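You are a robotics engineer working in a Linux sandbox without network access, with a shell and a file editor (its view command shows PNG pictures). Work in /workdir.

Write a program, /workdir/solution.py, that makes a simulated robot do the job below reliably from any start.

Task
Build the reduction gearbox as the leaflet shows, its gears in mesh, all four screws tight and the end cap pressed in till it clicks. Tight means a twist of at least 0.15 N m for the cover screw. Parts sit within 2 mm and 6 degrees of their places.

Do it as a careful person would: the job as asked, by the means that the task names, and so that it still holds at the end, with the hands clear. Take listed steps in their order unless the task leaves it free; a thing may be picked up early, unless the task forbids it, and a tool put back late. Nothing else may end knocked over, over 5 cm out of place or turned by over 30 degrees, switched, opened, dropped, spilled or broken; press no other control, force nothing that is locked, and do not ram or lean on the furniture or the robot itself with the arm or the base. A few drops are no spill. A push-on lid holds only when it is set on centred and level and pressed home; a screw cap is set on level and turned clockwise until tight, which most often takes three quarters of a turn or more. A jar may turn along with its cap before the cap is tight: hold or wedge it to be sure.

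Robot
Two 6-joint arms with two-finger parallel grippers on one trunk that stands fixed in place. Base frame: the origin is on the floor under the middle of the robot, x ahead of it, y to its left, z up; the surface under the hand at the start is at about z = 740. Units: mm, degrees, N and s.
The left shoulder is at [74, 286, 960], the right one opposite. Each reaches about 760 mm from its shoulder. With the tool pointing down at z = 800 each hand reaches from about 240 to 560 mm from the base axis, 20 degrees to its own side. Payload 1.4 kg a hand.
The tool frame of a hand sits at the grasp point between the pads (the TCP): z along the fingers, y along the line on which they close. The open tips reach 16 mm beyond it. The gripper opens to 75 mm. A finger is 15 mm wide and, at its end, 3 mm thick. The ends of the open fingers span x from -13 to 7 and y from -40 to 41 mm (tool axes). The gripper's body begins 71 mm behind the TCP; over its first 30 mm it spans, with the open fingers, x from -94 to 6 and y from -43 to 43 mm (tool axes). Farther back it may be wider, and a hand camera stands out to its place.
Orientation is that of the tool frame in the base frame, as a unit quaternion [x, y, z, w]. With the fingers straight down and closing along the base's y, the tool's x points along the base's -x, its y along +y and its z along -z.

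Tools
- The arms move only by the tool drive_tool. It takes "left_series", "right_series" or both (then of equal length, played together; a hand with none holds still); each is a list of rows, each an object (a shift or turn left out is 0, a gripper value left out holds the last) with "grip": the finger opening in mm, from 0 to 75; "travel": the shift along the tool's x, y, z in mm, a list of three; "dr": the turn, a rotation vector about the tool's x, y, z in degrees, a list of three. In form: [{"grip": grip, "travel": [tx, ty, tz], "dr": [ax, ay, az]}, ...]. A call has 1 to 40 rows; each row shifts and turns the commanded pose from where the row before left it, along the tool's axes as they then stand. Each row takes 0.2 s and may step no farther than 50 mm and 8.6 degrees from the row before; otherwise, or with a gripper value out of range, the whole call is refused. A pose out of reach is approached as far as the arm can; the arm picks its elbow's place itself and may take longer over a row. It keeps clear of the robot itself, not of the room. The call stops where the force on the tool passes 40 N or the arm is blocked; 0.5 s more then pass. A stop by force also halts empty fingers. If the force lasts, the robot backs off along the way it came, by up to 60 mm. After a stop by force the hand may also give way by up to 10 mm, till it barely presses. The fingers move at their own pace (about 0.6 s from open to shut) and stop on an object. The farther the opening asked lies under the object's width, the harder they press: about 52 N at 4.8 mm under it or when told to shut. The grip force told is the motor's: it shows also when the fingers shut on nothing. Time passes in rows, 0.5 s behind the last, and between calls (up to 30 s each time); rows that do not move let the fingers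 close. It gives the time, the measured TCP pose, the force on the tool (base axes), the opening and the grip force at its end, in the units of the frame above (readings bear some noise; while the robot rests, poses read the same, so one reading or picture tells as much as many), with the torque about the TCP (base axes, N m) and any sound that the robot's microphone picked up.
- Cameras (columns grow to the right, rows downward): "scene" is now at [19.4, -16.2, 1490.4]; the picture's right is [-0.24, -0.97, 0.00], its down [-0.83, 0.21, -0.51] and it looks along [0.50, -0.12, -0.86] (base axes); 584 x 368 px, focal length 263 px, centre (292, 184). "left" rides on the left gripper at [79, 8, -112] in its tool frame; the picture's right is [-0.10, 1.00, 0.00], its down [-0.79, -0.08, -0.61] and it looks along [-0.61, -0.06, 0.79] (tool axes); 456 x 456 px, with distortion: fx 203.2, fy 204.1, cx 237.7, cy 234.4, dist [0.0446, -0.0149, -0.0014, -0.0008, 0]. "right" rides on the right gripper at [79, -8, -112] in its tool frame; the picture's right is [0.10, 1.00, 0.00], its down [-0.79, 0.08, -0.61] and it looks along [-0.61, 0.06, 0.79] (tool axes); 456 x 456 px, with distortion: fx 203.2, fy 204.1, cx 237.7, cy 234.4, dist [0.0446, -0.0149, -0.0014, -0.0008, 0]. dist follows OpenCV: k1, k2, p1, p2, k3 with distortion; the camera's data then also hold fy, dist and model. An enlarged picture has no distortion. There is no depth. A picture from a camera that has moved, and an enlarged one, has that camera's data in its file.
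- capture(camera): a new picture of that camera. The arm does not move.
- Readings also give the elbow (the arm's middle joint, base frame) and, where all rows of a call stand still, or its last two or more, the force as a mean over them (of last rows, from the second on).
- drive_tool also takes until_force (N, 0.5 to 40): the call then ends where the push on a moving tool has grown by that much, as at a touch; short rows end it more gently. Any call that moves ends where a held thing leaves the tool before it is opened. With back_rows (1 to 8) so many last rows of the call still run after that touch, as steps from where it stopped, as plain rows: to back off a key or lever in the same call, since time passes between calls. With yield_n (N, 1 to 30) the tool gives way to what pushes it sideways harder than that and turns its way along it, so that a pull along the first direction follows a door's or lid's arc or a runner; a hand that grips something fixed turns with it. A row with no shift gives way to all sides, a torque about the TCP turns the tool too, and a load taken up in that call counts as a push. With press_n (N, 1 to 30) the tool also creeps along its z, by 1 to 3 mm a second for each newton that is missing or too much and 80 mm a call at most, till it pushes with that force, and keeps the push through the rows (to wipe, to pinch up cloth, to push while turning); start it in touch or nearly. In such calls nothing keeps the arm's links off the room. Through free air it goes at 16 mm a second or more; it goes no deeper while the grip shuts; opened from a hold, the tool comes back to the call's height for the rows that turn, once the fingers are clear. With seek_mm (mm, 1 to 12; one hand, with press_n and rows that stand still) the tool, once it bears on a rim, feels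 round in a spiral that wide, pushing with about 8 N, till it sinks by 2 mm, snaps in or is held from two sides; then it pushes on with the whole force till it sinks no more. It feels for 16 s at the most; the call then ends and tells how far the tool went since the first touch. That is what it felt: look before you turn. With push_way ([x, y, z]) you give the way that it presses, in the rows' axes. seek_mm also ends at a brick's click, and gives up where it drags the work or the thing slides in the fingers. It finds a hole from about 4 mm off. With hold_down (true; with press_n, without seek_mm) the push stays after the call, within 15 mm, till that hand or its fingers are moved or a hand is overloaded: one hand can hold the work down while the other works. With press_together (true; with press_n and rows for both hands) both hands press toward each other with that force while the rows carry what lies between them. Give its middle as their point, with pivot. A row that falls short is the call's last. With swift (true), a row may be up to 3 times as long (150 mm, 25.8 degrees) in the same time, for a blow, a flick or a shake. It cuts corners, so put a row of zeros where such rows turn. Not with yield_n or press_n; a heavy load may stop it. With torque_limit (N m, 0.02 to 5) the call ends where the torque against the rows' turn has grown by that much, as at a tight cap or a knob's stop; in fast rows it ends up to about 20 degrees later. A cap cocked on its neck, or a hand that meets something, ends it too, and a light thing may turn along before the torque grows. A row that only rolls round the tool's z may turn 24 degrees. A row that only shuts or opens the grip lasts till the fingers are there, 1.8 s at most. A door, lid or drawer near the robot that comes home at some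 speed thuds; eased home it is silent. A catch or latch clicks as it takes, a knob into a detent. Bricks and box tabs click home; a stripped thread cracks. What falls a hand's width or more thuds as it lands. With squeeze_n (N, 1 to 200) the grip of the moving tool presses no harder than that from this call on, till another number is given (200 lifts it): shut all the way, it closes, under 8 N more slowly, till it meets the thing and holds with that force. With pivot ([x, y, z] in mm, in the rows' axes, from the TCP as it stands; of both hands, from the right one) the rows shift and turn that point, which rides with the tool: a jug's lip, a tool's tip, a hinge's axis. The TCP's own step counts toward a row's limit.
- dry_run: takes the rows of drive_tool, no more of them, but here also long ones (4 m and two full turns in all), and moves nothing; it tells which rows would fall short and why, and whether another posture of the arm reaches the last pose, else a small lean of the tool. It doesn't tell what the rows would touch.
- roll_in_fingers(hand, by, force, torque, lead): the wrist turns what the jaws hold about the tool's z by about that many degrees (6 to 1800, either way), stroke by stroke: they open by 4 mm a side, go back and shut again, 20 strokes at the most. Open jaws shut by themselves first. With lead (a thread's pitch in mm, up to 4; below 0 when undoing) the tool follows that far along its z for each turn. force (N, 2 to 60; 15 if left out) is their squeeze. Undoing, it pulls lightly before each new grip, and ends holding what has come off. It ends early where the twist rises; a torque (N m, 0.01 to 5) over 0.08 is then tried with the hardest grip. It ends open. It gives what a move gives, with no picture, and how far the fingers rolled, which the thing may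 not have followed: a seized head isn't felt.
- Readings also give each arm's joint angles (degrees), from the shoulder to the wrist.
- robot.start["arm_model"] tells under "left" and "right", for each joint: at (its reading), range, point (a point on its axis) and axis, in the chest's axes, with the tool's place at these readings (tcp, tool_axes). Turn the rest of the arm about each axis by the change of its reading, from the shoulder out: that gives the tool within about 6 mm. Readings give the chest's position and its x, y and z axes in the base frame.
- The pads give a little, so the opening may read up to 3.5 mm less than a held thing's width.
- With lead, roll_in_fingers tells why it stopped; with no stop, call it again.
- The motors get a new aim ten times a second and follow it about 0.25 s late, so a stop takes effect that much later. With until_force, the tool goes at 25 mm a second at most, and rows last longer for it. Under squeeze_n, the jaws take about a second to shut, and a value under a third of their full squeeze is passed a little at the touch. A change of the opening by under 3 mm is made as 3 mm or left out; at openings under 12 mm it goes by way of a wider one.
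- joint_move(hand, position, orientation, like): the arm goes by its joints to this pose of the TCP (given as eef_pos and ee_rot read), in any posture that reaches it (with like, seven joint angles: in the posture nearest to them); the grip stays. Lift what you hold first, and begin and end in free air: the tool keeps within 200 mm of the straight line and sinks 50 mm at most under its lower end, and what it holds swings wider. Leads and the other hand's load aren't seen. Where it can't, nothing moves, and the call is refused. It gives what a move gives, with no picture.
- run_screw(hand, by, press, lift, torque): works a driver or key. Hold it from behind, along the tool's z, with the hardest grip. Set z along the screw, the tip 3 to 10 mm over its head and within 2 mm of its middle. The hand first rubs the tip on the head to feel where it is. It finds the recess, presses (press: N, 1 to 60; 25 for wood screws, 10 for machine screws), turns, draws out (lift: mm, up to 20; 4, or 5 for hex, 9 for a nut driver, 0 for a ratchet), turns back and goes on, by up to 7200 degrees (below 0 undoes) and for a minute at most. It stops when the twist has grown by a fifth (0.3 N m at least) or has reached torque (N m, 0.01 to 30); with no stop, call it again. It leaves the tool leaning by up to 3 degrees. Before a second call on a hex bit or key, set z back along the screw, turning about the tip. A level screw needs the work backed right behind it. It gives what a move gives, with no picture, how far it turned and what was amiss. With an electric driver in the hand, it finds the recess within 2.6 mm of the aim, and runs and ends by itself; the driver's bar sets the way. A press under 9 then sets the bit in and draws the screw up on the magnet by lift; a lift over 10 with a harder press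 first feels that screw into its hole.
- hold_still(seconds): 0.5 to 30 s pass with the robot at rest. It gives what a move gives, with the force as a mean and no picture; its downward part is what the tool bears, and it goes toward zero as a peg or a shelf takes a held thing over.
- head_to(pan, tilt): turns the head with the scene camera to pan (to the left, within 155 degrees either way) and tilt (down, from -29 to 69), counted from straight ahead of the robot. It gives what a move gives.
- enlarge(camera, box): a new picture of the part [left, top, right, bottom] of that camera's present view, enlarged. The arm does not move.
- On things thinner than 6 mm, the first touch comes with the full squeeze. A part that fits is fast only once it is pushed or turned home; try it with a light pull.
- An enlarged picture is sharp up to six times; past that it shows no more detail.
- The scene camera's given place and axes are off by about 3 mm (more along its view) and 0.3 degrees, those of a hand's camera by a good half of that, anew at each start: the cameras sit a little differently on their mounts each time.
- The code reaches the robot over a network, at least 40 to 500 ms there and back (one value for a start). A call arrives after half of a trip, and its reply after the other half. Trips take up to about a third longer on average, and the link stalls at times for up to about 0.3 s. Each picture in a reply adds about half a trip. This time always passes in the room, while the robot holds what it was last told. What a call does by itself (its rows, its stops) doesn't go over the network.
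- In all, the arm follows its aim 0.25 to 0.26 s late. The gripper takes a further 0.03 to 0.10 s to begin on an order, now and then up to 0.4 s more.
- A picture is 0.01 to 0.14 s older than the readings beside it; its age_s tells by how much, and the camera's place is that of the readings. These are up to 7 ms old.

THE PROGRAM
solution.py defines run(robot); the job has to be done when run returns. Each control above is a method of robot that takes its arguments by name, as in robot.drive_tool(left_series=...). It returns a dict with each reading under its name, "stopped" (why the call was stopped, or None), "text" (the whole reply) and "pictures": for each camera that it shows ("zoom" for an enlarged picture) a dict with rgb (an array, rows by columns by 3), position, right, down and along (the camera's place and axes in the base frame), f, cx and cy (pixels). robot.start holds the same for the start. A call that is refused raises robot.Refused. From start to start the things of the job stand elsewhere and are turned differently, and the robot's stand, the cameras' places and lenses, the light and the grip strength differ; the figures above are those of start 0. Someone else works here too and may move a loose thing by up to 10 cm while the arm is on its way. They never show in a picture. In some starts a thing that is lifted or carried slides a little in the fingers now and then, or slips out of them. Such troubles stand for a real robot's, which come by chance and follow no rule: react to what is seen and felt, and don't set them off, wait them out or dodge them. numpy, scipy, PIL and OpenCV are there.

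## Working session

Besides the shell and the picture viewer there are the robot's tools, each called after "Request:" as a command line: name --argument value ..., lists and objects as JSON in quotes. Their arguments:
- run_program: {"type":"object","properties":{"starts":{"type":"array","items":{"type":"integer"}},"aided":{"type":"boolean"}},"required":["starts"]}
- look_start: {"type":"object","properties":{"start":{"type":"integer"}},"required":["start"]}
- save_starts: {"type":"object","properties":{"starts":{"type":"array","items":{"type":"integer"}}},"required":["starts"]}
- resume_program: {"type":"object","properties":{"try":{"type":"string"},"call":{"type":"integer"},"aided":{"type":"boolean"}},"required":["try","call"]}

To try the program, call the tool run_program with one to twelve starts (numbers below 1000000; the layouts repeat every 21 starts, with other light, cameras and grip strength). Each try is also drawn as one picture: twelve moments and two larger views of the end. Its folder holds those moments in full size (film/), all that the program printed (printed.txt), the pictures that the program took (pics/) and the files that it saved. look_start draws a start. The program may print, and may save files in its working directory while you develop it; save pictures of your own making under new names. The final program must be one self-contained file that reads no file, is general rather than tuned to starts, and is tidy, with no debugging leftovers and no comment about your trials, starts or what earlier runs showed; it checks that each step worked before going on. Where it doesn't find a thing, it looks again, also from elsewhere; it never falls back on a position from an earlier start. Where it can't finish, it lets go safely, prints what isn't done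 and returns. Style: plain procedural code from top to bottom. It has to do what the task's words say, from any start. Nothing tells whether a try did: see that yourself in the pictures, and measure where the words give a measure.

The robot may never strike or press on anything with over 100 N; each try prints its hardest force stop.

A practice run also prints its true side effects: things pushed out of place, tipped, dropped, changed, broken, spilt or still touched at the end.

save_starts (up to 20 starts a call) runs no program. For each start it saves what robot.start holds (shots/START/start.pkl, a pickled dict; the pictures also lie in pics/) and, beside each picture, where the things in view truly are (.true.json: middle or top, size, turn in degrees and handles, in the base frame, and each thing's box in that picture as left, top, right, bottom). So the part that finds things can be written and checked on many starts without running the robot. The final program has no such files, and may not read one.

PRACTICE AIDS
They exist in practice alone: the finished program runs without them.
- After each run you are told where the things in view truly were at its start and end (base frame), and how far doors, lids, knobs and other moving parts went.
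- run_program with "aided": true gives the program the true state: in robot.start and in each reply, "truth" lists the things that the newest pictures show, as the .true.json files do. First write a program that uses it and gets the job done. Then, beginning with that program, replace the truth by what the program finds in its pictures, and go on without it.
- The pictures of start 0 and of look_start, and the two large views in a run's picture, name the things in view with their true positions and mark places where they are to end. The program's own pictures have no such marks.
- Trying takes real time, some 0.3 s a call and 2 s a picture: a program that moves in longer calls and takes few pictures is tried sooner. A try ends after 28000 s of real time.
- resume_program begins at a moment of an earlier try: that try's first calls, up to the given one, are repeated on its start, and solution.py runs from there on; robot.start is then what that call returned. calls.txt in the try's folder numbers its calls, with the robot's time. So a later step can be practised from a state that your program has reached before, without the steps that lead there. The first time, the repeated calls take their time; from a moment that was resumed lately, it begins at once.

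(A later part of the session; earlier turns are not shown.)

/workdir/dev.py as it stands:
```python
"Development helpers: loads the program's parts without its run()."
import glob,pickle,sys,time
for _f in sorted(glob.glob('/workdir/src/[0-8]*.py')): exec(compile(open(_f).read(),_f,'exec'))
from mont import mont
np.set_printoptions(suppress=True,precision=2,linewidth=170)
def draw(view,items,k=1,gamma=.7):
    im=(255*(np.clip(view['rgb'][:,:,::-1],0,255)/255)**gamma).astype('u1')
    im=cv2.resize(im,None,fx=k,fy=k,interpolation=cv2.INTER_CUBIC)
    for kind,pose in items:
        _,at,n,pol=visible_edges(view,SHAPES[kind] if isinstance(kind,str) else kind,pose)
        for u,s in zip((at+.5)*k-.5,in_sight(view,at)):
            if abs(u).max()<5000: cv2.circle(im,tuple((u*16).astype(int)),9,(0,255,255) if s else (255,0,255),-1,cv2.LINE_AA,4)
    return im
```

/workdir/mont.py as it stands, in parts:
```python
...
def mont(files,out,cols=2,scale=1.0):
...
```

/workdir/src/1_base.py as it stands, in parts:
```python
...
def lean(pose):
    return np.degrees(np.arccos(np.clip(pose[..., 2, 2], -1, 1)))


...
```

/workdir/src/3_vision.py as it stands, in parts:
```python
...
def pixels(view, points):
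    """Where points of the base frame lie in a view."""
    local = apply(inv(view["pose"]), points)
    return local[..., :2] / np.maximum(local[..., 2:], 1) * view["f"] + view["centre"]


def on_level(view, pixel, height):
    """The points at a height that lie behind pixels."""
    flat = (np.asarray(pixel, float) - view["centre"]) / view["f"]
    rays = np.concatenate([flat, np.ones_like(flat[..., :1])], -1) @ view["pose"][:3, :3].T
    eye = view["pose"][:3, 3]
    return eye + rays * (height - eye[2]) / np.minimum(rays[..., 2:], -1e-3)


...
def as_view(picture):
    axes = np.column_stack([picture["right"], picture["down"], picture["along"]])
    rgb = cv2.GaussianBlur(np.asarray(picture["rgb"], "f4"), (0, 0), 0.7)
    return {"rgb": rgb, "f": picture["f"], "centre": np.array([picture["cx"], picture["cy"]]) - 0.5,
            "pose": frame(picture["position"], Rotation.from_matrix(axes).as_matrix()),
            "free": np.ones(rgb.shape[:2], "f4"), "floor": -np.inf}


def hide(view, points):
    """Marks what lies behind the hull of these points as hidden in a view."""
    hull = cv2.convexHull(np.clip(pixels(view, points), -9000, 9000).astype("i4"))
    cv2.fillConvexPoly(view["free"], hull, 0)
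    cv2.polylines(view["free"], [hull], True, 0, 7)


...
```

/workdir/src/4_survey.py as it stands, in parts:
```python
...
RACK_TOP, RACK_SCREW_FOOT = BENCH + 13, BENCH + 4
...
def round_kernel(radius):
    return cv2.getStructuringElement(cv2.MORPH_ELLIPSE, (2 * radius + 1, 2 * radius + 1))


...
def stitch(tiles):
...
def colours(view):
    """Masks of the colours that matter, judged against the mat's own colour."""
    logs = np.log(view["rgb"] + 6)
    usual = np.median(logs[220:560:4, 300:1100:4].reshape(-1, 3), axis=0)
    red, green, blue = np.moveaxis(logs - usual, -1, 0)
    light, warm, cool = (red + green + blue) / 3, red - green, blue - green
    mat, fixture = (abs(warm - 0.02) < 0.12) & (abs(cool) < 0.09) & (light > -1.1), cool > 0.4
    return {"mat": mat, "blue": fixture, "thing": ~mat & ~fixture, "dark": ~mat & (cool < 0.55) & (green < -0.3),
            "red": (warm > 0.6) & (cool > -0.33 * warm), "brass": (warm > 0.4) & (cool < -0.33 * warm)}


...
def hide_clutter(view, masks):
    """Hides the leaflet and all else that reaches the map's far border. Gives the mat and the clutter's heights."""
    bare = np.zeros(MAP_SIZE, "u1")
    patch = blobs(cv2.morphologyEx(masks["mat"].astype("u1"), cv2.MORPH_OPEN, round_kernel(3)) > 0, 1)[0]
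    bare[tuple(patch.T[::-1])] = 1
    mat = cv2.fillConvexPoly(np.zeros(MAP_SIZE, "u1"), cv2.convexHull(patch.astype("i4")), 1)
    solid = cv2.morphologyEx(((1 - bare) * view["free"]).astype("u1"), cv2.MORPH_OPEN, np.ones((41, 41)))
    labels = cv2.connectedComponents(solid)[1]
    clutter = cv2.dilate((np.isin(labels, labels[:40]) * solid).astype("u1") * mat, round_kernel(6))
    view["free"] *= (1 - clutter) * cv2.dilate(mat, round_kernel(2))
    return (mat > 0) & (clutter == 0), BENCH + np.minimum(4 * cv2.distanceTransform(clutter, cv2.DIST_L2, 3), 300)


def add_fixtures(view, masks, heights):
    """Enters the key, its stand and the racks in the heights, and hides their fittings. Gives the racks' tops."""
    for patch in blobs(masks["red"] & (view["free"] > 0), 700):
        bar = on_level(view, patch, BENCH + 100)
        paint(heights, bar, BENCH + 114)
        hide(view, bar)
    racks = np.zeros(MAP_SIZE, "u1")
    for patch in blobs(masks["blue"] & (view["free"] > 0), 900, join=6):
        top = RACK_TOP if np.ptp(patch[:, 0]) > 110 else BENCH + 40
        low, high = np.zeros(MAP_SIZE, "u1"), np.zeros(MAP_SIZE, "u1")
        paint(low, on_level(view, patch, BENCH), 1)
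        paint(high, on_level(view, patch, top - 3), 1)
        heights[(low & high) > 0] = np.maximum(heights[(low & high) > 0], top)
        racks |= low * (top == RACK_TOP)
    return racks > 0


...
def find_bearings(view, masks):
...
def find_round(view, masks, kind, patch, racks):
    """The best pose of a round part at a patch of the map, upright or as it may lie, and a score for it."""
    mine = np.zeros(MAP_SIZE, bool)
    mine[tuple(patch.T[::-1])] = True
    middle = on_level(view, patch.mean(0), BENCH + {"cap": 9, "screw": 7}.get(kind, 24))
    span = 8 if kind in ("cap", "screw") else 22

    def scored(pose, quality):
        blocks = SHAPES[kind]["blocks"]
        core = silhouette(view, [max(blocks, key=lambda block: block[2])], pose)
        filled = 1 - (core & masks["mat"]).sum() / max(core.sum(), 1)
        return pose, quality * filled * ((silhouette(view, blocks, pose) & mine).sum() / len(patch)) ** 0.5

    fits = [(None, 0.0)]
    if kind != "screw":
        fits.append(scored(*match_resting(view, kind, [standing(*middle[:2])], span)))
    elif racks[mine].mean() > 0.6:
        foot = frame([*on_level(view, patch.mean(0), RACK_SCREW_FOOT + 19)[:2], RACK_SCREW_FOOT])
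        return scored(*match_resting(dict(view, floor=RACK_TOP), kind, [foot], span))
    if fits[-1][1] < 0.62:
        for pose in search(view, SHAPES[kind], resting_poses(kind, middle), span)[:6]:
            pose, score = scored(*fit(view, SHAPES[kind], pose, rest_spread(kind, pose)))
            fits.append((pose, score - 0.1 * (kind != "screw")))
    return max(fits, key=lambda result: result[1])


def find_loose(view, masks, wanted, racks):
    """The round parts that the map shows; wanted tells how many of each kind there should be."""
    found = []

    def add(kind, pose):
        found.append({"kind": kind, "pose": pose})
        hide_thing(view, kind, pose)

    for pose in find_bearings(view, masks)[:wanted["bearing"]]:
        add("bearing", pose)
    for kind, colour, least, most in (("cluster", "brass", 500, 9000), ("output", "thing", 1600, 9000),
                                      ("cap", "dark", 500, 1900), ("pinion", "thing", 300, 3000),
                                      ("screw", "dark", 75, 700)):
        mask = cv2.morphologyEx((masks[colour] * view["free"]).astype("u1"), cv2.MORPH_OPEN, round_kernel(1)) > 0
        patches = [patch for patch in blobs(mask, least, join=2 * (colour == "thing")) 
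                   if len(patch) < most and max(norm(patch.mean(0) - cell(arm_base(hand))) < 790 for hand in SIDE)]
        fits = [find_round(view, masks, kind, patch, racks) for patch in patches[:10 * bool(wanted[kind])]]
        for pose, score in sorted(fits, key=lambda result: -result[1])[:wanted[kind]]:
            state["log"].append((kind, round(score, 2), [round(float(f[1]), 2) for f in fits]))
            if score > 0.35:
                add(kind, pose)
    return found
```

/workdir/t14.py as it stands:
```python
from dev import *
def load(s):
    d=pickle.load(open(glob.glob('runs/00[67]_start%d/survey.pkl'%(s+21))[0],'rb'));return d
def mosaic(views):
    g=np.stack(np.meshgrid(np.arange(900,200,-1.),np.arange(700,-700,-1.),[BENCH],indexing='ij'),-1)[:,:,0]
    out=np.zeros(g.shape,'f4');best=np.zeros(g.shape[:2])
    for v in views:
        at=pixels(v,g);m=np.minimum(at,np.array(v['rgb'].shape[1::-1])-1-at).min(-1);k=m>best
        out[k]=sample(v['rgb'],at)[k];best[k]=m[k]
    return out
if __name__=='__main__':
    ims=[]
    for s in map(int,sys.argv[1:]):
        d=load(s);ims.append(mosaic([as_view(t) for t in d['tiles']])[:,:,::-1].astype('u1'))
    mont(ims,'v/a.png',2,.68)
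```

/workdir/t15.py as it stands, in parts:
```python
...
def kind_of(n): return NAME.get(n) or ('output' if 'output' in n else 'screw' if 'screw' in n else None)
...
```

```bash
cd /workdir; cat > t16.py <<'E'
from t15 import *
ims=[]
for s in (0,1,3,4,5,6,7,10,13,16):
    d=load(s);view=stitch([as_view(p) for p in d['tiles']]);masks=colours(view)
    logs=np.log(view['rgb']+6);rel=logs-np.median(logs[220:560:4,300:1100:4].reshape(-1,3),axis=0)
    for tr in d['truth']:
        if kind_of(tr['name']) in('screw','pinion'):
            u,v=pixels(view,tr['centre']).astype(int);sl=np.s_[v-32:v+32,u-32:u+32]
            a=view['rgb'][sl][:,:,::-1].astype('u1');b=np.zeros_like(a);b[masks['thing'][sl]]=90;b[masks['dark'][sl]]=(180,0,180);b[rel[sl][...,1]<-.85]+=np.array([0,200,0],'u1')
            ims.append(np.hstack([a,b]))
mont(ims,'v/a.png',6,2.3)
E
python t16.py
```

```text
(no output)
```

View /workdir/v/a.png

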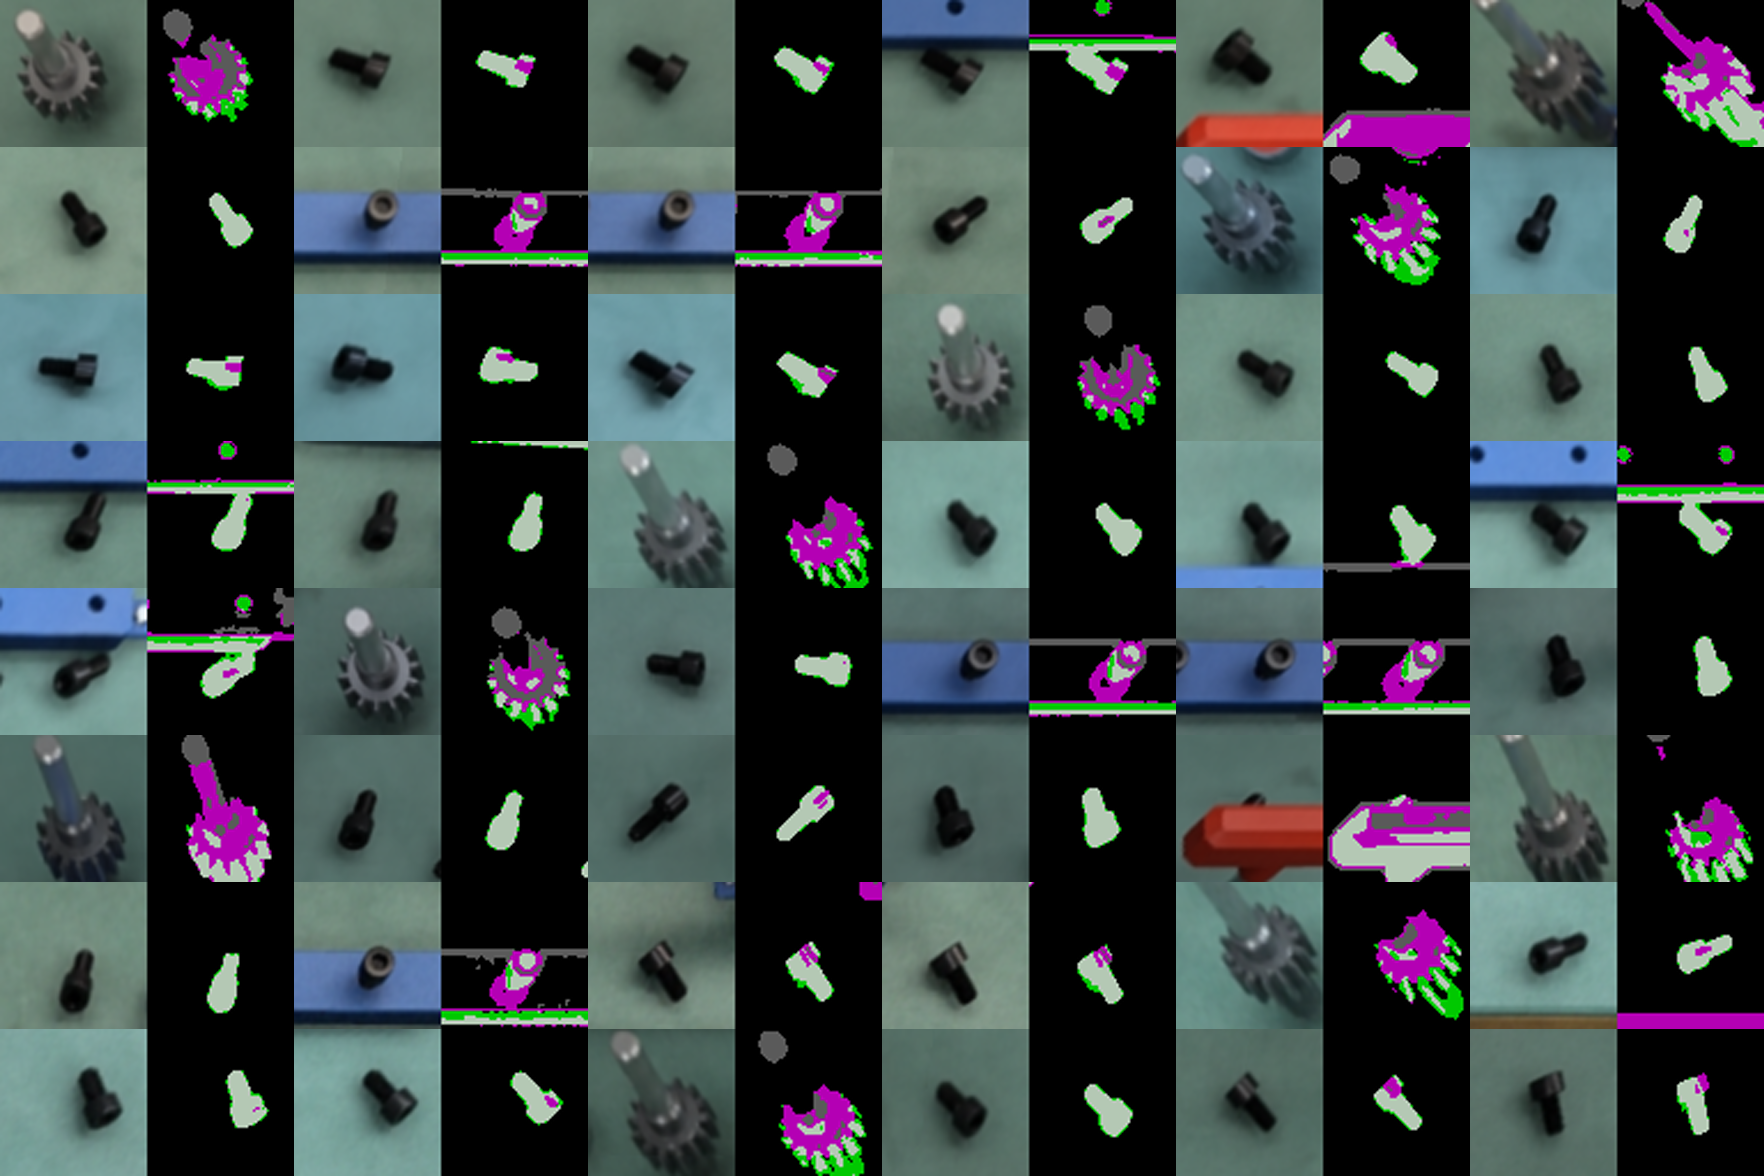

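```bash
cd /workdir/src; python - <<'E'
s=open('4_survey.py').read()
s=s.replace('''cv2.MORPH_OPEN, round_kernel(1)) > 0
        patches''','''cv2.MORPH_OPEN, round_kernel(3)) > 0
        patches''').replace('("screw", "dark", 75, 700)','("screw", "dark", 60, 700)').replace('join=2 * (colour','join=3 * (colour')
s=s.replace('''    for pose in find_bearings(view, masks)[:wanted["bearing"]]:''','''    for pose in find_bearings(view, masks)[:wanted["bearing"]]:''')
s=s.replace('view["free"] *= (1 - clutter) * cv2.dilate(mat, round_kernel(2))','view["free"] *= (1 - clutter) * mat')
open('4_survey.py','w').write(s)
E
cd ..; python t15.py
```

```text
0 14.5s cq 0.84 MISS screw [377.0, -423.0, 745.0] EXTRA screw [582.  -0. 756.] err 2.2 clu 0.82/0.00 out 0.7/0.00 cap 0.85/0.00 pin 0.49/0.00 scr 0.64/0.58
1 13.9s cq 0.84 MISS screw [350.0, -178.0, 756.0] EXTRA screw [ 290. -214.  745.] err 5.3 clu 0.84/0.00 out 0.68/0.00 cap 0.86/0.24 pin 0.63/0.00 scr 0.76/0.64
2 13.8s cq 0.85 err 1.8 clu 0.83/0.00 out 0.66/0.00 cap 0.82/0.00 pin 0.43/0.22 scr 0.69/0.37
3 15.7s cq 0.86 MISS screw [304.0, -156.0, 745.0] EXTRA screw [ 474. -480.  746.] err 1.9 clu 0.84/0.00 out 0.72/0.07 cap 0.86/0.00 pin 0.47/0.25 scr 0.68/0.66
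4 13.3s cq 0.90 err 1.9 clu 0.87/0.00 out 0.72/0.00 cap 0.81/0.00 pin 0.4/0.00 scr 0.7/0.65
5 14.0s cq 0.72 err 2.1 clu 0.84/0.00 out 0.66/0.00 cap 0.82/0.00 pin 0.42/0.00 scr 0.7/0.51
6 11.2s cq 0.95 err 3.6 clu 0.84/0.00 out 0.66/0.00 cap 0.87/0.00 pin 0.47/0.00 scr 0.75/0.57
7 12.7s cq 0.93 MISS screw [506.0, -535.0, 745.0] EXTRA screw [ 446. -468.  746.] err 3.3 clu 0.81/0.00 out 0.7/0.00 cap 0.85/0.22 pin 0.73/0.00 scr 0.37/0.30
8 13.2s cq 0.82 err 1.9 clu 0.74/0.00 out 0.65/0.00 cap 0.84/0.00 pin 0.58/0.00 scr 0.6/0.54
9 14.5s cq 0.85 err 2.9 clu 0.83/0.00 out 0.68/0.00 cap 0.85/0.00 pin 0.41/0.00 scr 0.68/0.54
10 14.7s cq 0.85 LEAN screw 180/78 err 7.0 clu 0.87/0.00 out 0.68/0.00 cap 0.87/0.00 pin 0.46/0.21 scr 0.74/0.65
11 14.6s cq 0.78 err 4.0 clu 0.81/0.00 out 0.66/0.00 cap 0.88/0.34 pin 0.59/0.00 scr 0.66/0.61
12 15.4s cq 0.83 MISS screw [327.0, -358.0, 745.0] EXTRA screw [534.   1. 756.] err 3.0 clu 0.77/0.00 out 0.72/0.00 cap 0.85/0.00 pin 0.45/0.00 scr 0.61/0.55
13 14.6s cq 0.77 MISS pinion [572.0, 432.0, 780.0] MISS screw [404.0, -365.0, 745.0] EXTRA bearing [613. 121. 744.] EXTRA bearing [666.  24. 744.] EXTRA pinion [ 434. -373.  748.] EXTRA screw [ 465. -202.  746.] EXTRA screw [ 566. -411.  752.] err 2.4 clu 0.84/0.00 out 0.65/0.00 cap 0.83/0.00 pin 0.42/0.41 scr 0.48/0.47
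14 13.4s cq 0.87 MISS screw [532.0, -210.0, 745.0] EXTRA screw [ 526. -316.  746.] err 2.1 clu 0.71/0.00 out 0.67/0.00 cap 0.83/0.00 pin 0.48/0.00 scr 0.64/0.61
15 13.5s cq 0.77 MISS screw [471.0, -389.0, 745.0] EXTRA screw [ 464. -381.  746.] err 2.3 clu 0.83/0.00 out 0.7/0.00 cap 0.87/0.29 pin 0.57/0.00 scr 0.66/0.39
16 14.3s cq 0.93 EXTRA screw [ 583. -126.  745.] err 4.1 clu 0.82/0.00 out 0.62/0.00 cap 0.83/0.00 pin 0.48/0.00 scr 0.61/0.33
17 13.4s cq 0.89 EXTRA screw [ 578. -421.  746.] err 1.5 clu 0.83/0.00 out 0.6/0.00 cap 0.87/0.00 pin 0.39/0.00 scr 0.65/0.33
18 13.5s cq 0.89 err 4.5 clu 0.79/0.00 out 0.68/0.00 cap 0.84/0.34 pin 0.52/0.00 scr 0.72/0.63
19 13.6s cq 0.83 err 1.7 clu 0.83/0.00 out 0.64/0.00 cap 0.88/0.00 pin 0.46/0.00 scr 0.73/0.32
```

```bash
cd /workdir/src; python - <<'E'
s=open('4_survey.py').read()
s=s.replace('''        racks |= low * (top == RACK_TOP)
''','''        if top == RACK_TOP:
            racks |= low
        else:
            hide(view, on_level(view, patch, BENCH))
''')
s=s.replace('''"thing": ~mat & ~fixture,''','''"thing": ~mat & ~fixture, "black": ~fixture & (green < -0.85),
           ''')
s=s.replace('''        return pose, quality * filled *''','''        if kind == "screw":
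            filled *= min(1, (core & masks["black"]).sum() / max(core.sum(), 1) / (0.2 if lean(pose) < 45 else 0.6))
        return pose, quality * filled *''')
s=s.replace('''score - 0.1 * (kind != "screw")''','''score - 0.1 * (kind != "screw" or lean(pose) > 170)''')
s=s.replace("if fits[-1][1] < 0.62:",'if fits[-1][1] < 0.62:').replace('("pinion", "thing", 300, 3000)','("pinion", "thing", 450, 3000)')
open('4_survey.py','w').write(s)
E
cd ..; python t15.py | cut -c1-330
```

```text
0 12.4s cq 0.84 err 2.2 clu 0.82/0.00 out 0.7/0.00 cap 0.85/0.00 pin 0.49/0.00 scr 0.56/0.00
1 12.2s cq 0.84 MISS screw [318.0, -56.0, 745.0] EXTRA screw [ 290. -214.  745.] err 5.3 clu 0.84/0.00 out 0.68/0.00 cap 0.86/0.24 pin 0.63/0.00 scr 0.79/0.76
2 12.7s cq 0.85 err 1.8 clu 0.83/0.00 out 0.66/0.00 cap 0.82/0.00 pin 0.43/0.22 scr 0.69/0.00
3 12.9s cq 0.86 err 1.9 clu 0.84/0.00 out 0.72/0.07 cap 0.86/0.00 pin 0.47/0.00 scr 0.62/0.01
4 12.7s cq 0.90 err 1.9 clu 0.87/0.00 out 0.72/0.00 cap 0.81/0.00 pin 0.4/0.00 scr 0.7/0.00
5 12.7s cq 0.72 err 2.1 clu 0.84/0.00 out 0.66/0.00 cap 0.82/0.00 pin 0.42/0.00 scr 0.7/0.00
6 13.1s cq 0.95 err 3.6 clu 0.84/0.00 out 0.66/0.00 cap 0.87/0.00 pin 0.47/0.00 scr 0.75/0.57
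7 12.1s cq 0.93 MISS screw [506.0, -535.0, 745.0] err 3.3 clu 0.81/0.00 out 0.7/0.00 cap 0.85/0.22 pin 0.73/0.00 scr 0.0/0.00
8 13.4s cq 0.82 err 1.9 clu 0.74/0.00 out 0.65/0.00 cap 0.84/0.00 pin 0.58/0.00 scr 0.48/0.47
9 15.2s cq 0.85 err 2.9 clu 0.83/0.00 out 0.68/0.00 cap 0.85/0.00 pin 0.41/0.00 scr 0.66/0.00
10 12.9s cq 0.85 MISS pinion [716.0, 322.0, 780.0] err 4.2 clu 0.87/0.00 out 0.68/0.00 cap 0.87/0.00 pin 0.21/0.00 scr 0.74/0.65
11 13.4s cq 0.78 err 4.0 clu 0.81/0.00 out 0.66/0.00 cap 0.88/0.34 pin 0.59/0.00 scr 0.66/0.61
12 12.9s cq 0.83 err 3.0 clu 0.77/0.00 out 0.72/0.00 cap 0.85/0.00 pin 0.45/0.00 scr 0.5/0.00
13 14.5s cq 0.77 MISS pinion [572.0, 432.0, 780.0] MISS screw [404.0, -365.0, 745.0] EXTRA bearing [613. 121. 744.] EXTRA bearing [666.  24. 744.] EXTRA pinion [ 434. -373.  748.] EXTRA screw [ 465. -202.  746.] err 2.4 clu 0.84/0.00 out 0.65/0.00 cap 0.83/0.00 pin 0.42/0.41 scr 0.11/0.02
14 13.3s cq 0.87 err 2.3 clu 0.71/0.00 out 0.67/0.00 cap 0.83/0.00 pin 0.48/0.00 scr 0.51/0.00
15 13.4s cq 0.77 MISS screw [471.0, -389.0, 745.0] EXTRA screw [ 464. -381.  746.] err 2.3 clu 0.83/0.00 out 0.7/0.00 cap 0.87/0.29 pin 0.57/0.00 scr 0.66/0.06
16 13.4s cq 0.93 EXTRA screw [ 583. -126.  745.] err 4.1 clu 0.82/0.00 out 0.62/0.00 cap 0.83/0.00 pin 0.48/0.00 scr 0.46/0.10
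17 13.6s cq 0.89 EXTRA screw [ 578. -421.  746.] err 1.5 clu 0.83/0.00 out 0.6/0.00 cap 0.87/0.00 pin 0.39/0.00 scr 0.48/0.00
18 14.3s cq 0.89 err 4.5 clu 0.79/0.00 out 0.68/0.00 cap 0.84/0.34 pin 0.52/0.00 scr 0.72/0.16
19 15.0s cq 0.83 err 1.7 clu 0.83/0.00 out 0.64/0.00 cap 0.88/0.00 pin 0.46/0.00 scr 0.73/0.00
```

```bash
cd /workdir; ls; wc -l src/*.py
```

```text
arm0.py
dev.py
fits23.pkl
fits24.pkl
fits44.pkl
head.py
kin.py
kin0.py
mont.py
pics
runs
shape.py
shots
solution.py
src
start0
t1.py
t10.py
t11.py
t12.py
t13.py
t14.py
t15.py
t16.py
t2.py
t3.py
t4.py
t5.py
t6.py
t7.py
t8.py
t9.py
v
vis0.py
  160 src/1_base.py
  121 src/2_shapes.py
  182 src/3_vision.py
  210 src/4_survey.py
  673 total
```

```bash
cd /workdir; cat src/1_base.py src/2_shapes.py
```

```text
"""Builds the reduction gearbox of the leaflet.

The head camera maps the bench. The hand cameras fit outline models of the parts, first to
calibrate the arms and then to guide every grasp and every insertion. Lengths are in mm, angles
in degrees, and a pose is a 4 x 4 matrix in the base frame.
"""
import cv2
import numpy as np
from numpy.linalg import inv, norm
from scipy.optimize import least_squares
from scipy.spatial.transform import Rotation

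X, Y, Z = np.eye(3)
BENCH = 740.0
SIDE = {"left": 1, "right": -1}
LIMITS = np.array([[-148, 173], [-88, 118], [2, 175], [-88, 88], [2, 178], [-118, 118]], float)

state = {}   # the robot, its last readings and all that has been measured in this run


# ---------------------------------------------------------------- poses

def frame(place=(0, 0, 0), axes=np.eye(3)):
    place, axes = np.asarray(place, float), np.asarray(axes, float)
    pose = np.zeros(np.broadcast_shapes(place.shape[:-1], axes.shape[:-2]) + (4, 4))
    pose[..., :3, :3], pose[..., :3, 3], pose[..., 3, 3] = axes, place, 1
    return pose


def turn(axis, degrees):
    """The pose (or poses) that turns about a unit axis."""
    vectors = np.radians(degrees)[..., None] * axis
    axes = Rotation.from_rotvec(vectors.reshape(-1, 3)).as_matrix()
    return frame(axes=axes.reshape(vectors.shape[:-1] + (3, 3)))


def twist(six):
    return frame(six[:3], Rotation.from_rotvec(six[3:], degrees=True).as_matrix())


def untwist(pose):
    return np.r_[pose[:3, 3], Rotation.from_matrix(pose[:3, :3]).as_rotvec(degrees=True)]


def apply(pose, points):
    return np.asarray(points, float) @ pose[:3, :3].T + pose[:3, 3]


def raised(pose, height):
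    return frame(np.asarray(height, float)[..., None] * Z) @ pose


def heading(vector):
    return np.degrees(np.arctan2(vector[..., 1], vector[..., 0]))


def lean(pose):
    return np.degrees(np.arccos(np.clip(pose[..., 2, 2], -1, 1)))


def standing(x, y, yaw=0.0):
    return frame([x, y, BENCH]) @ turn(Z, yaw)


def pointing(azimuth, tilt):
    """Tool axes with a level closing line; the fingers lean from straight down toward the azimuth."""
    return turn(Z, azimuth) @ turn(Y, 180 - np.asarray(tilt, float))


# ---------------------------------------------------------------- kinematics

def arm_base(hand):
    return np.array([60, 300 * SIDE[hand], 960.0])


def forward(hand, joints):
    s, q = SIDE[hand], np.moveaxis(np.asarray(joints, float), -1, 0)
    return (frame(arm_base(hand)) @ turn(Z, -s * q[0]) @ frame([20, 0, 0]) @ turn(Y, q[1])
            @ frame([0, 0, 264]) @ turn(Y, q[2]) @ frame([-60, 0, 245]) @ turn(Y, q[3])
            @ frame([0, 0, 73.9]) @ turn(X, s * (90 - q[4])) @ turn(Z, -s * q[5]) @ frame([44.2, 0, 166.3]))


def inverse(hand, pose):
    """Joint angles for tool poses, and the room left to the nearest limit of reach or angle."""
    s, axes = SIDE[hand], pose[..., :3, :3]
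    wrist = pose[..., :3, 3] - axes @ [44.2, 0, 166.3] - arm_base(hand)
    swing = heading(wrist)
    local = turn(Z, -swing)[..., :3, :3] @ axes
    side = np.arcsin(np.clip(-local[..., 1, 2], -1, 1))
    pitch = np.arctan2(local[..., 0, 2], local[..., 2, 2]) % (2 * np.pi)
    roll = np.arctan2(local[..., 1, 0], local[..., 1, 1])
    out = np.hypot(wrist[..., 0], wrist[..., 1]) - 20 - 73.9 * np.sin(pitch)
    up = wrist[..., 2] - 73.9 * np.cos(pitch)
    span, forearm = np.hypot(out, up), np.hypot(60, 245)
    bend = np.arccos(np.clip((span ** 2 - 264 ** 2 - forearm ** 2) / (2 * 264 * forearm), -1, 1))
    shoulder = np.arctan2(out, up) - np.arctan2(forearm * np.sin(bend), 264 + forearm * np.cos(bend))
    elbow = bend + np.arctan2(60, 245)
    joints = np.degrees(np.stack([-s * np.radians(swing), shoulder, elbow, pitch - shoulder - elbow,
                                  np.pi / 2 - s * side, -s * roll], -1))
    angle_room = np.minimum(joints - LIMITS[:, 0], LIMITS[:, 1] - joints).min(-1)
    return joints, np.minimum(2 * angle_room, 264 + forearm - span)


def room(hand, pose):
    """How far tool poses are from the arm's limits, given the offsets of its joint readings."""
    joints, left = inverse(hand, pose)
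    joints = joints - state["offsets"][hand]
    return np.minimum(left, 2 * np.minimum(joints - LIMITS[:, 0], LIMITS[:, 1] - joints).min(-1))


# ---------------------------------------------------------------- readings and plain moves

def call(control, **arguments):
    reply = getattr(state["robot"], control)(**arguments)
    state["read"].update(reply)
    return reply


def read_pose(hand):
    read = state["read"]
    return frame(read[hand + "_eef_pos"], Rotation.from_quat(read[hand + "_ee_rot"]).as_matrix())


def opening(hand):
    return state["read"][hand + "_opening"]


def shifted_joints(hand, pose, offsets):
    joints = inverse(hand, pose)[0]
    return forward(hand, joints + offsets) @ inv(forward(hand, joints)) @ pose


def tool(hand):
    """Where the tool truly is."""
    return shifted_joints(hand, read_pose(hand), state["offsets"][hand])


def drive(hand, poses, grip=None, step=40.0, rest=0, **options):
    """Takes the tool through the poses on straight lines, and then rests for some rows."""
    rows, here = [], read_pose(hand)
    for pose in poses:
        goal = shifted_joints(hand, pose, -state["offsets"][hand])
        shift, spin = goal[:3, 3] - here[:3, 3], untwist(inv(here) @ goal)[3:]
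        count = int(max(norm(shift) / step, norm(spin) / 8)) + 1
        for _ in range(count):
            row = np.r_[shift @ here[:3, :3], spin] / count
            rows.append({"travel": row[:3].tolist(), "dr": row[3:].tolist()})
            here = here @ twist(row)
    rows += [{} for _ in range(rest)]
    if grip is not None:
        rows[0]["grip"] = float(np.clip(grip, 0, 75))
    for first in range(0, len(rows), 40):
        reply = call("drive_tool", **{hand + "_series": rows[first:first + 40]}, **options)
        if reply["stopped"]:
            break
    return reply


def set_grip(hand, width, **options):
    return drive(hand, [], grip=width, rest=1, **options)


# ---------------------------------------------------------------- shapes of the parts
# A block is (x, y, half length, half width, corner radius, bottom, top). A rim is the outline of a
# block at one height, with +1 where its inside is the brighter side, -1 the darker, 0 either.

FLANGE, POCKET_FLOOR = 49.0, 6.6
POCKETS = (-45, 0, 45)
SCREW_HOLES = [(x, y) for x in (-80, 80) for y in (-35, 35)]
DOWELS = [(30, 42.5), (-30, -42.5)]


def disc(radius, bottom, top, x=0, y=0):
    return x, y, radius, radius, radius, bottom, top


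def ring(radius, height, polarity=0, x=0, y=0):
    return x, y, radius, radius, radius, height, polarity


def outline(x, y, half_x, half_y, radius, height, step):
    """Points and counter-clockwise tangents round a rectangle with round corners."""
    points, normals = [], []
    for k, signs in enumerate(((1, 1), (-1, 1), (-1, -1), (1, -1))):
        corner = np.multiply(signs, [half_x - radius, half_y - radius])
        count = max(4, int(1.57 * radius / step))
        angles = (k + (np.arange(count) + 0.5) / count) * np.pi / 2
        normals.append(np.c_[np.cos(angles), np.sin(angles)])
        points.append(corner + radius * normals[-1])
        out = np.array([np.cos((k + 1) * np.pi / 2), np.sin((k + 1) * np.pi / 2)])
        along = np.arange(step / 2, 2 * abs(corner[k % 2]), step)
        normals.append(np.tile(out, (len(along), 1)))
        points.append(corner + radius * out + np.outer(along, [-out[1], out[0]]))
    points, normals = np.vstack(points) + [x, y], np.vstack(normals)
    level = np.zeros(len(points))
    return np.c_[points, level + height], np.c_[-normals[:, 1], normals[:, 0], level]


def shape(blocks, rims, rods=(), hollows=(), step=1.0, dark=False):
    """An outline model. Rods show their two sides; of a dark thing only the silhouette counts."""
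    lines = [outline(*rim[:6], step) for rim in rims]
    return {"blocks": blocks, "hollows": hollows, "rods": rods, "dark": dark,
            "points": np.vstack([points for points, _ in lines]),
            "tangents": np.vstack([tangents for _, tangents in lines]),
            "polarity": np.concatenate([[rim[6]] * len(line[0]) for rim, line in zip(rims, lines)])}


def shaft_shape(length, gears):
    """A shaft with gears, each given as (root radius, bottom, top) from the lowest up."""
    root, _, top = gears[-1]
    blocks = [disc(4.5, 0, length), disc(5.82, 1.4, length - 1.4), disc(8.55, 8, 45.5)]
    blocks += [disc(*gear) for gear in gears] + [disc(r + 4.4, low + 1.5, high - 2) for r, low, high in gears]
    rims = [ring(4.5, length), ring(5.82, length - 1.4), ring(8.55, 45.5), ring(root, top)]
    return shape(blocks, rims, [(5.82, 48.5, length - 2), (8.55, top + 1, 45), (8.55, 8.5, gears[0][1])])


SHAPES = {
    "housing": shape(
        [(0, 0, 94, 48, 13, 0, FLANGE)] + [disc(2.95, 0, 56.7, *at) for at in DOWELS],
        [(0, 0, 94, 48, 13.2, FLANGE, 1), (0, 0, 82, 37, 34.4, FLANGE, -1)]
        + [ring(3.3, FLANGE, -1, *at) for at in SCREW_HOLES],
        hollows=[(0, 0, 82, 37, 34.4, 13.5, 60)] + [disc(14.1, POCKET_FLOOR, 20, x) for x in POCKETS], step=2.0),
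    "cover": shape(
        [(0, 0, 93.7, 47.8, 12.7, 0, 6.75), (0, 0, 92.7, 46.8, 12, 0, 7.9), (0, 0, 66, 21, 21, 0, 16.4),
         (0, 0, 64.6, 19.6, 19.6, 0, 18)],
        [(0, 0, 93.75, 47.8, 12.7, 6.75, 0), (0, 0, 66, 21, 21, 16.4, 0)]
        + [ring(4.11, 7.9, -1, *at) for at in SCREW_HOLES] + [ring(2.97, 7.9, -1, *at) for at in DOWELS]
        + [ring(14.12, 16.8, -1, x) for x in POCKETS],
        hollows=[disc(14.12, 6, 30, x) for x in POCKETS] + [disc(15.2, 16.8, 30, x) for x in POCKETS]
        + [disc(9.2, -5, 30, x) for x in POCKETS] + [disc(4.1, -5, 30, *at) for at in SCREW_HOLES], step=1.5),
    "bearing": shape([disc(14, 1, 6.9), disc(13, 0, 8)], [ring(8.42, 8), ring(12.23, 8)], step=0.7),
    "cap": shape([disc(14, 0, 4), disc(17, 3.9, 10.8), disc(15.8, 4, 12)],
                 [ring(17, 10.8), ring(17, 3.9), ring(15.8, 12)], [(17, 4, 10.8)], dark=True),
    "screw": shape([disc(3.0, 0, 16), disc(3.8, 0.9, 16), disc(6.5, 16, 23.5), disc(6.0, 16, 24)],
                   [ring(3.0, 0), ring(3.8, 0.9), ring(6.5, 16), ring(6.5, 23.5), ring(6.0, 24)],
                   [(3.8, 1, 16), (6.5, 16, 23.5)], step=0.7, dark=True),
    "output": shaft_shape(80, [(26.5, 8.5, 21.1)]),
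    "cluster": shaft_shape(55.5, [(13.05, 8.5, 21.1), (26.5, 24, 36.7)]),
    "pinion": shaft_shape(80, [(13.05, 24, 37)]),
}

# One finger's outline as the hand camera sees it, with y counted from the finger's inner face.
FINGER_EDGE = np.array([[6.28, 14.79, -30.04], [5.89, 7.59, -12.08], [5.66, 2.7, 16.15],
                        [4.99, 0.1, 15.39], [-6.12, -0.11, 14.41], [-28.46, 0.47, -11.46]])
# Its cross sections: z, x of the back, x of the front, thickness.
FINGER_CUTS = np.array([[-58, -94, 7, 25], [-43, -70, 7, 20], [-30, -49, 7, 15], [-12, -30, 6.5, 7.6],
                        [1, -19, 6.5, 5.4], [16, -6, 6, 2.7]])


def block_distance(points, block):
    x, y, half_x, half_y, radius, bottom, top = block
    u, v = abs(points[..., 0] - x) - half_x + radius, abs(points[..., 1] - y) - half_y + radius
    flat = np.hypot(np.maximum(u, 0), np.maximum(v, 0)) + np.minimum(np.maximum(u, v), 0) - radius
    return np.maximum(flat, np.maximum(bottom - points[..., 2], points[..., 2] - top))


def distance(model, points):
    """Signed distance of points, given in the model's own frame, from its body."""
    gap = np.min([block_distance(points, block) for block in model["blocks"]], 0)
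    for hollow in model["hollows"]:
        gap = np.maximum(gap, -block_distance(points, hollow))
    return gap


def block_points(block, step):
    return np.vstack([outline(*block[:5], height, step)[0] for height in block[5:]])


def finger_points(width, side):
    """Points on the edges of one finger, in the tool frame."""
    z = np.r_[-58:-10:8, -10:16:4, 16]
    back, front, thick = (np.interp(z, FINGER_CUTS[:, 0], FINGER_CUTS[:, k]) for k in (1, 2, 3))
    return np.vstack([np.c_[x, side * (width / 2 + y), z]
                      for x in (back, (back + front) / 2, front) for y in (0 * z, thick)])


def gripper_points(hand, width):
    """Points on the fingers, the gripper's body and the hand camera, in the tool frame."""
    body = [(-44, 0, 51, 44, 5, -100, -58), disc(32, -170, -100, -44), (85, 8 * SIDE[hand], 15, 15, 2, -132, -102),
            (35, 0, 45, 8, 2, -126, -112)]
    return np.vstack([finger_points(width, 1), finger_points(width, -1)] + [block_points(b, 14) for b in body])
```

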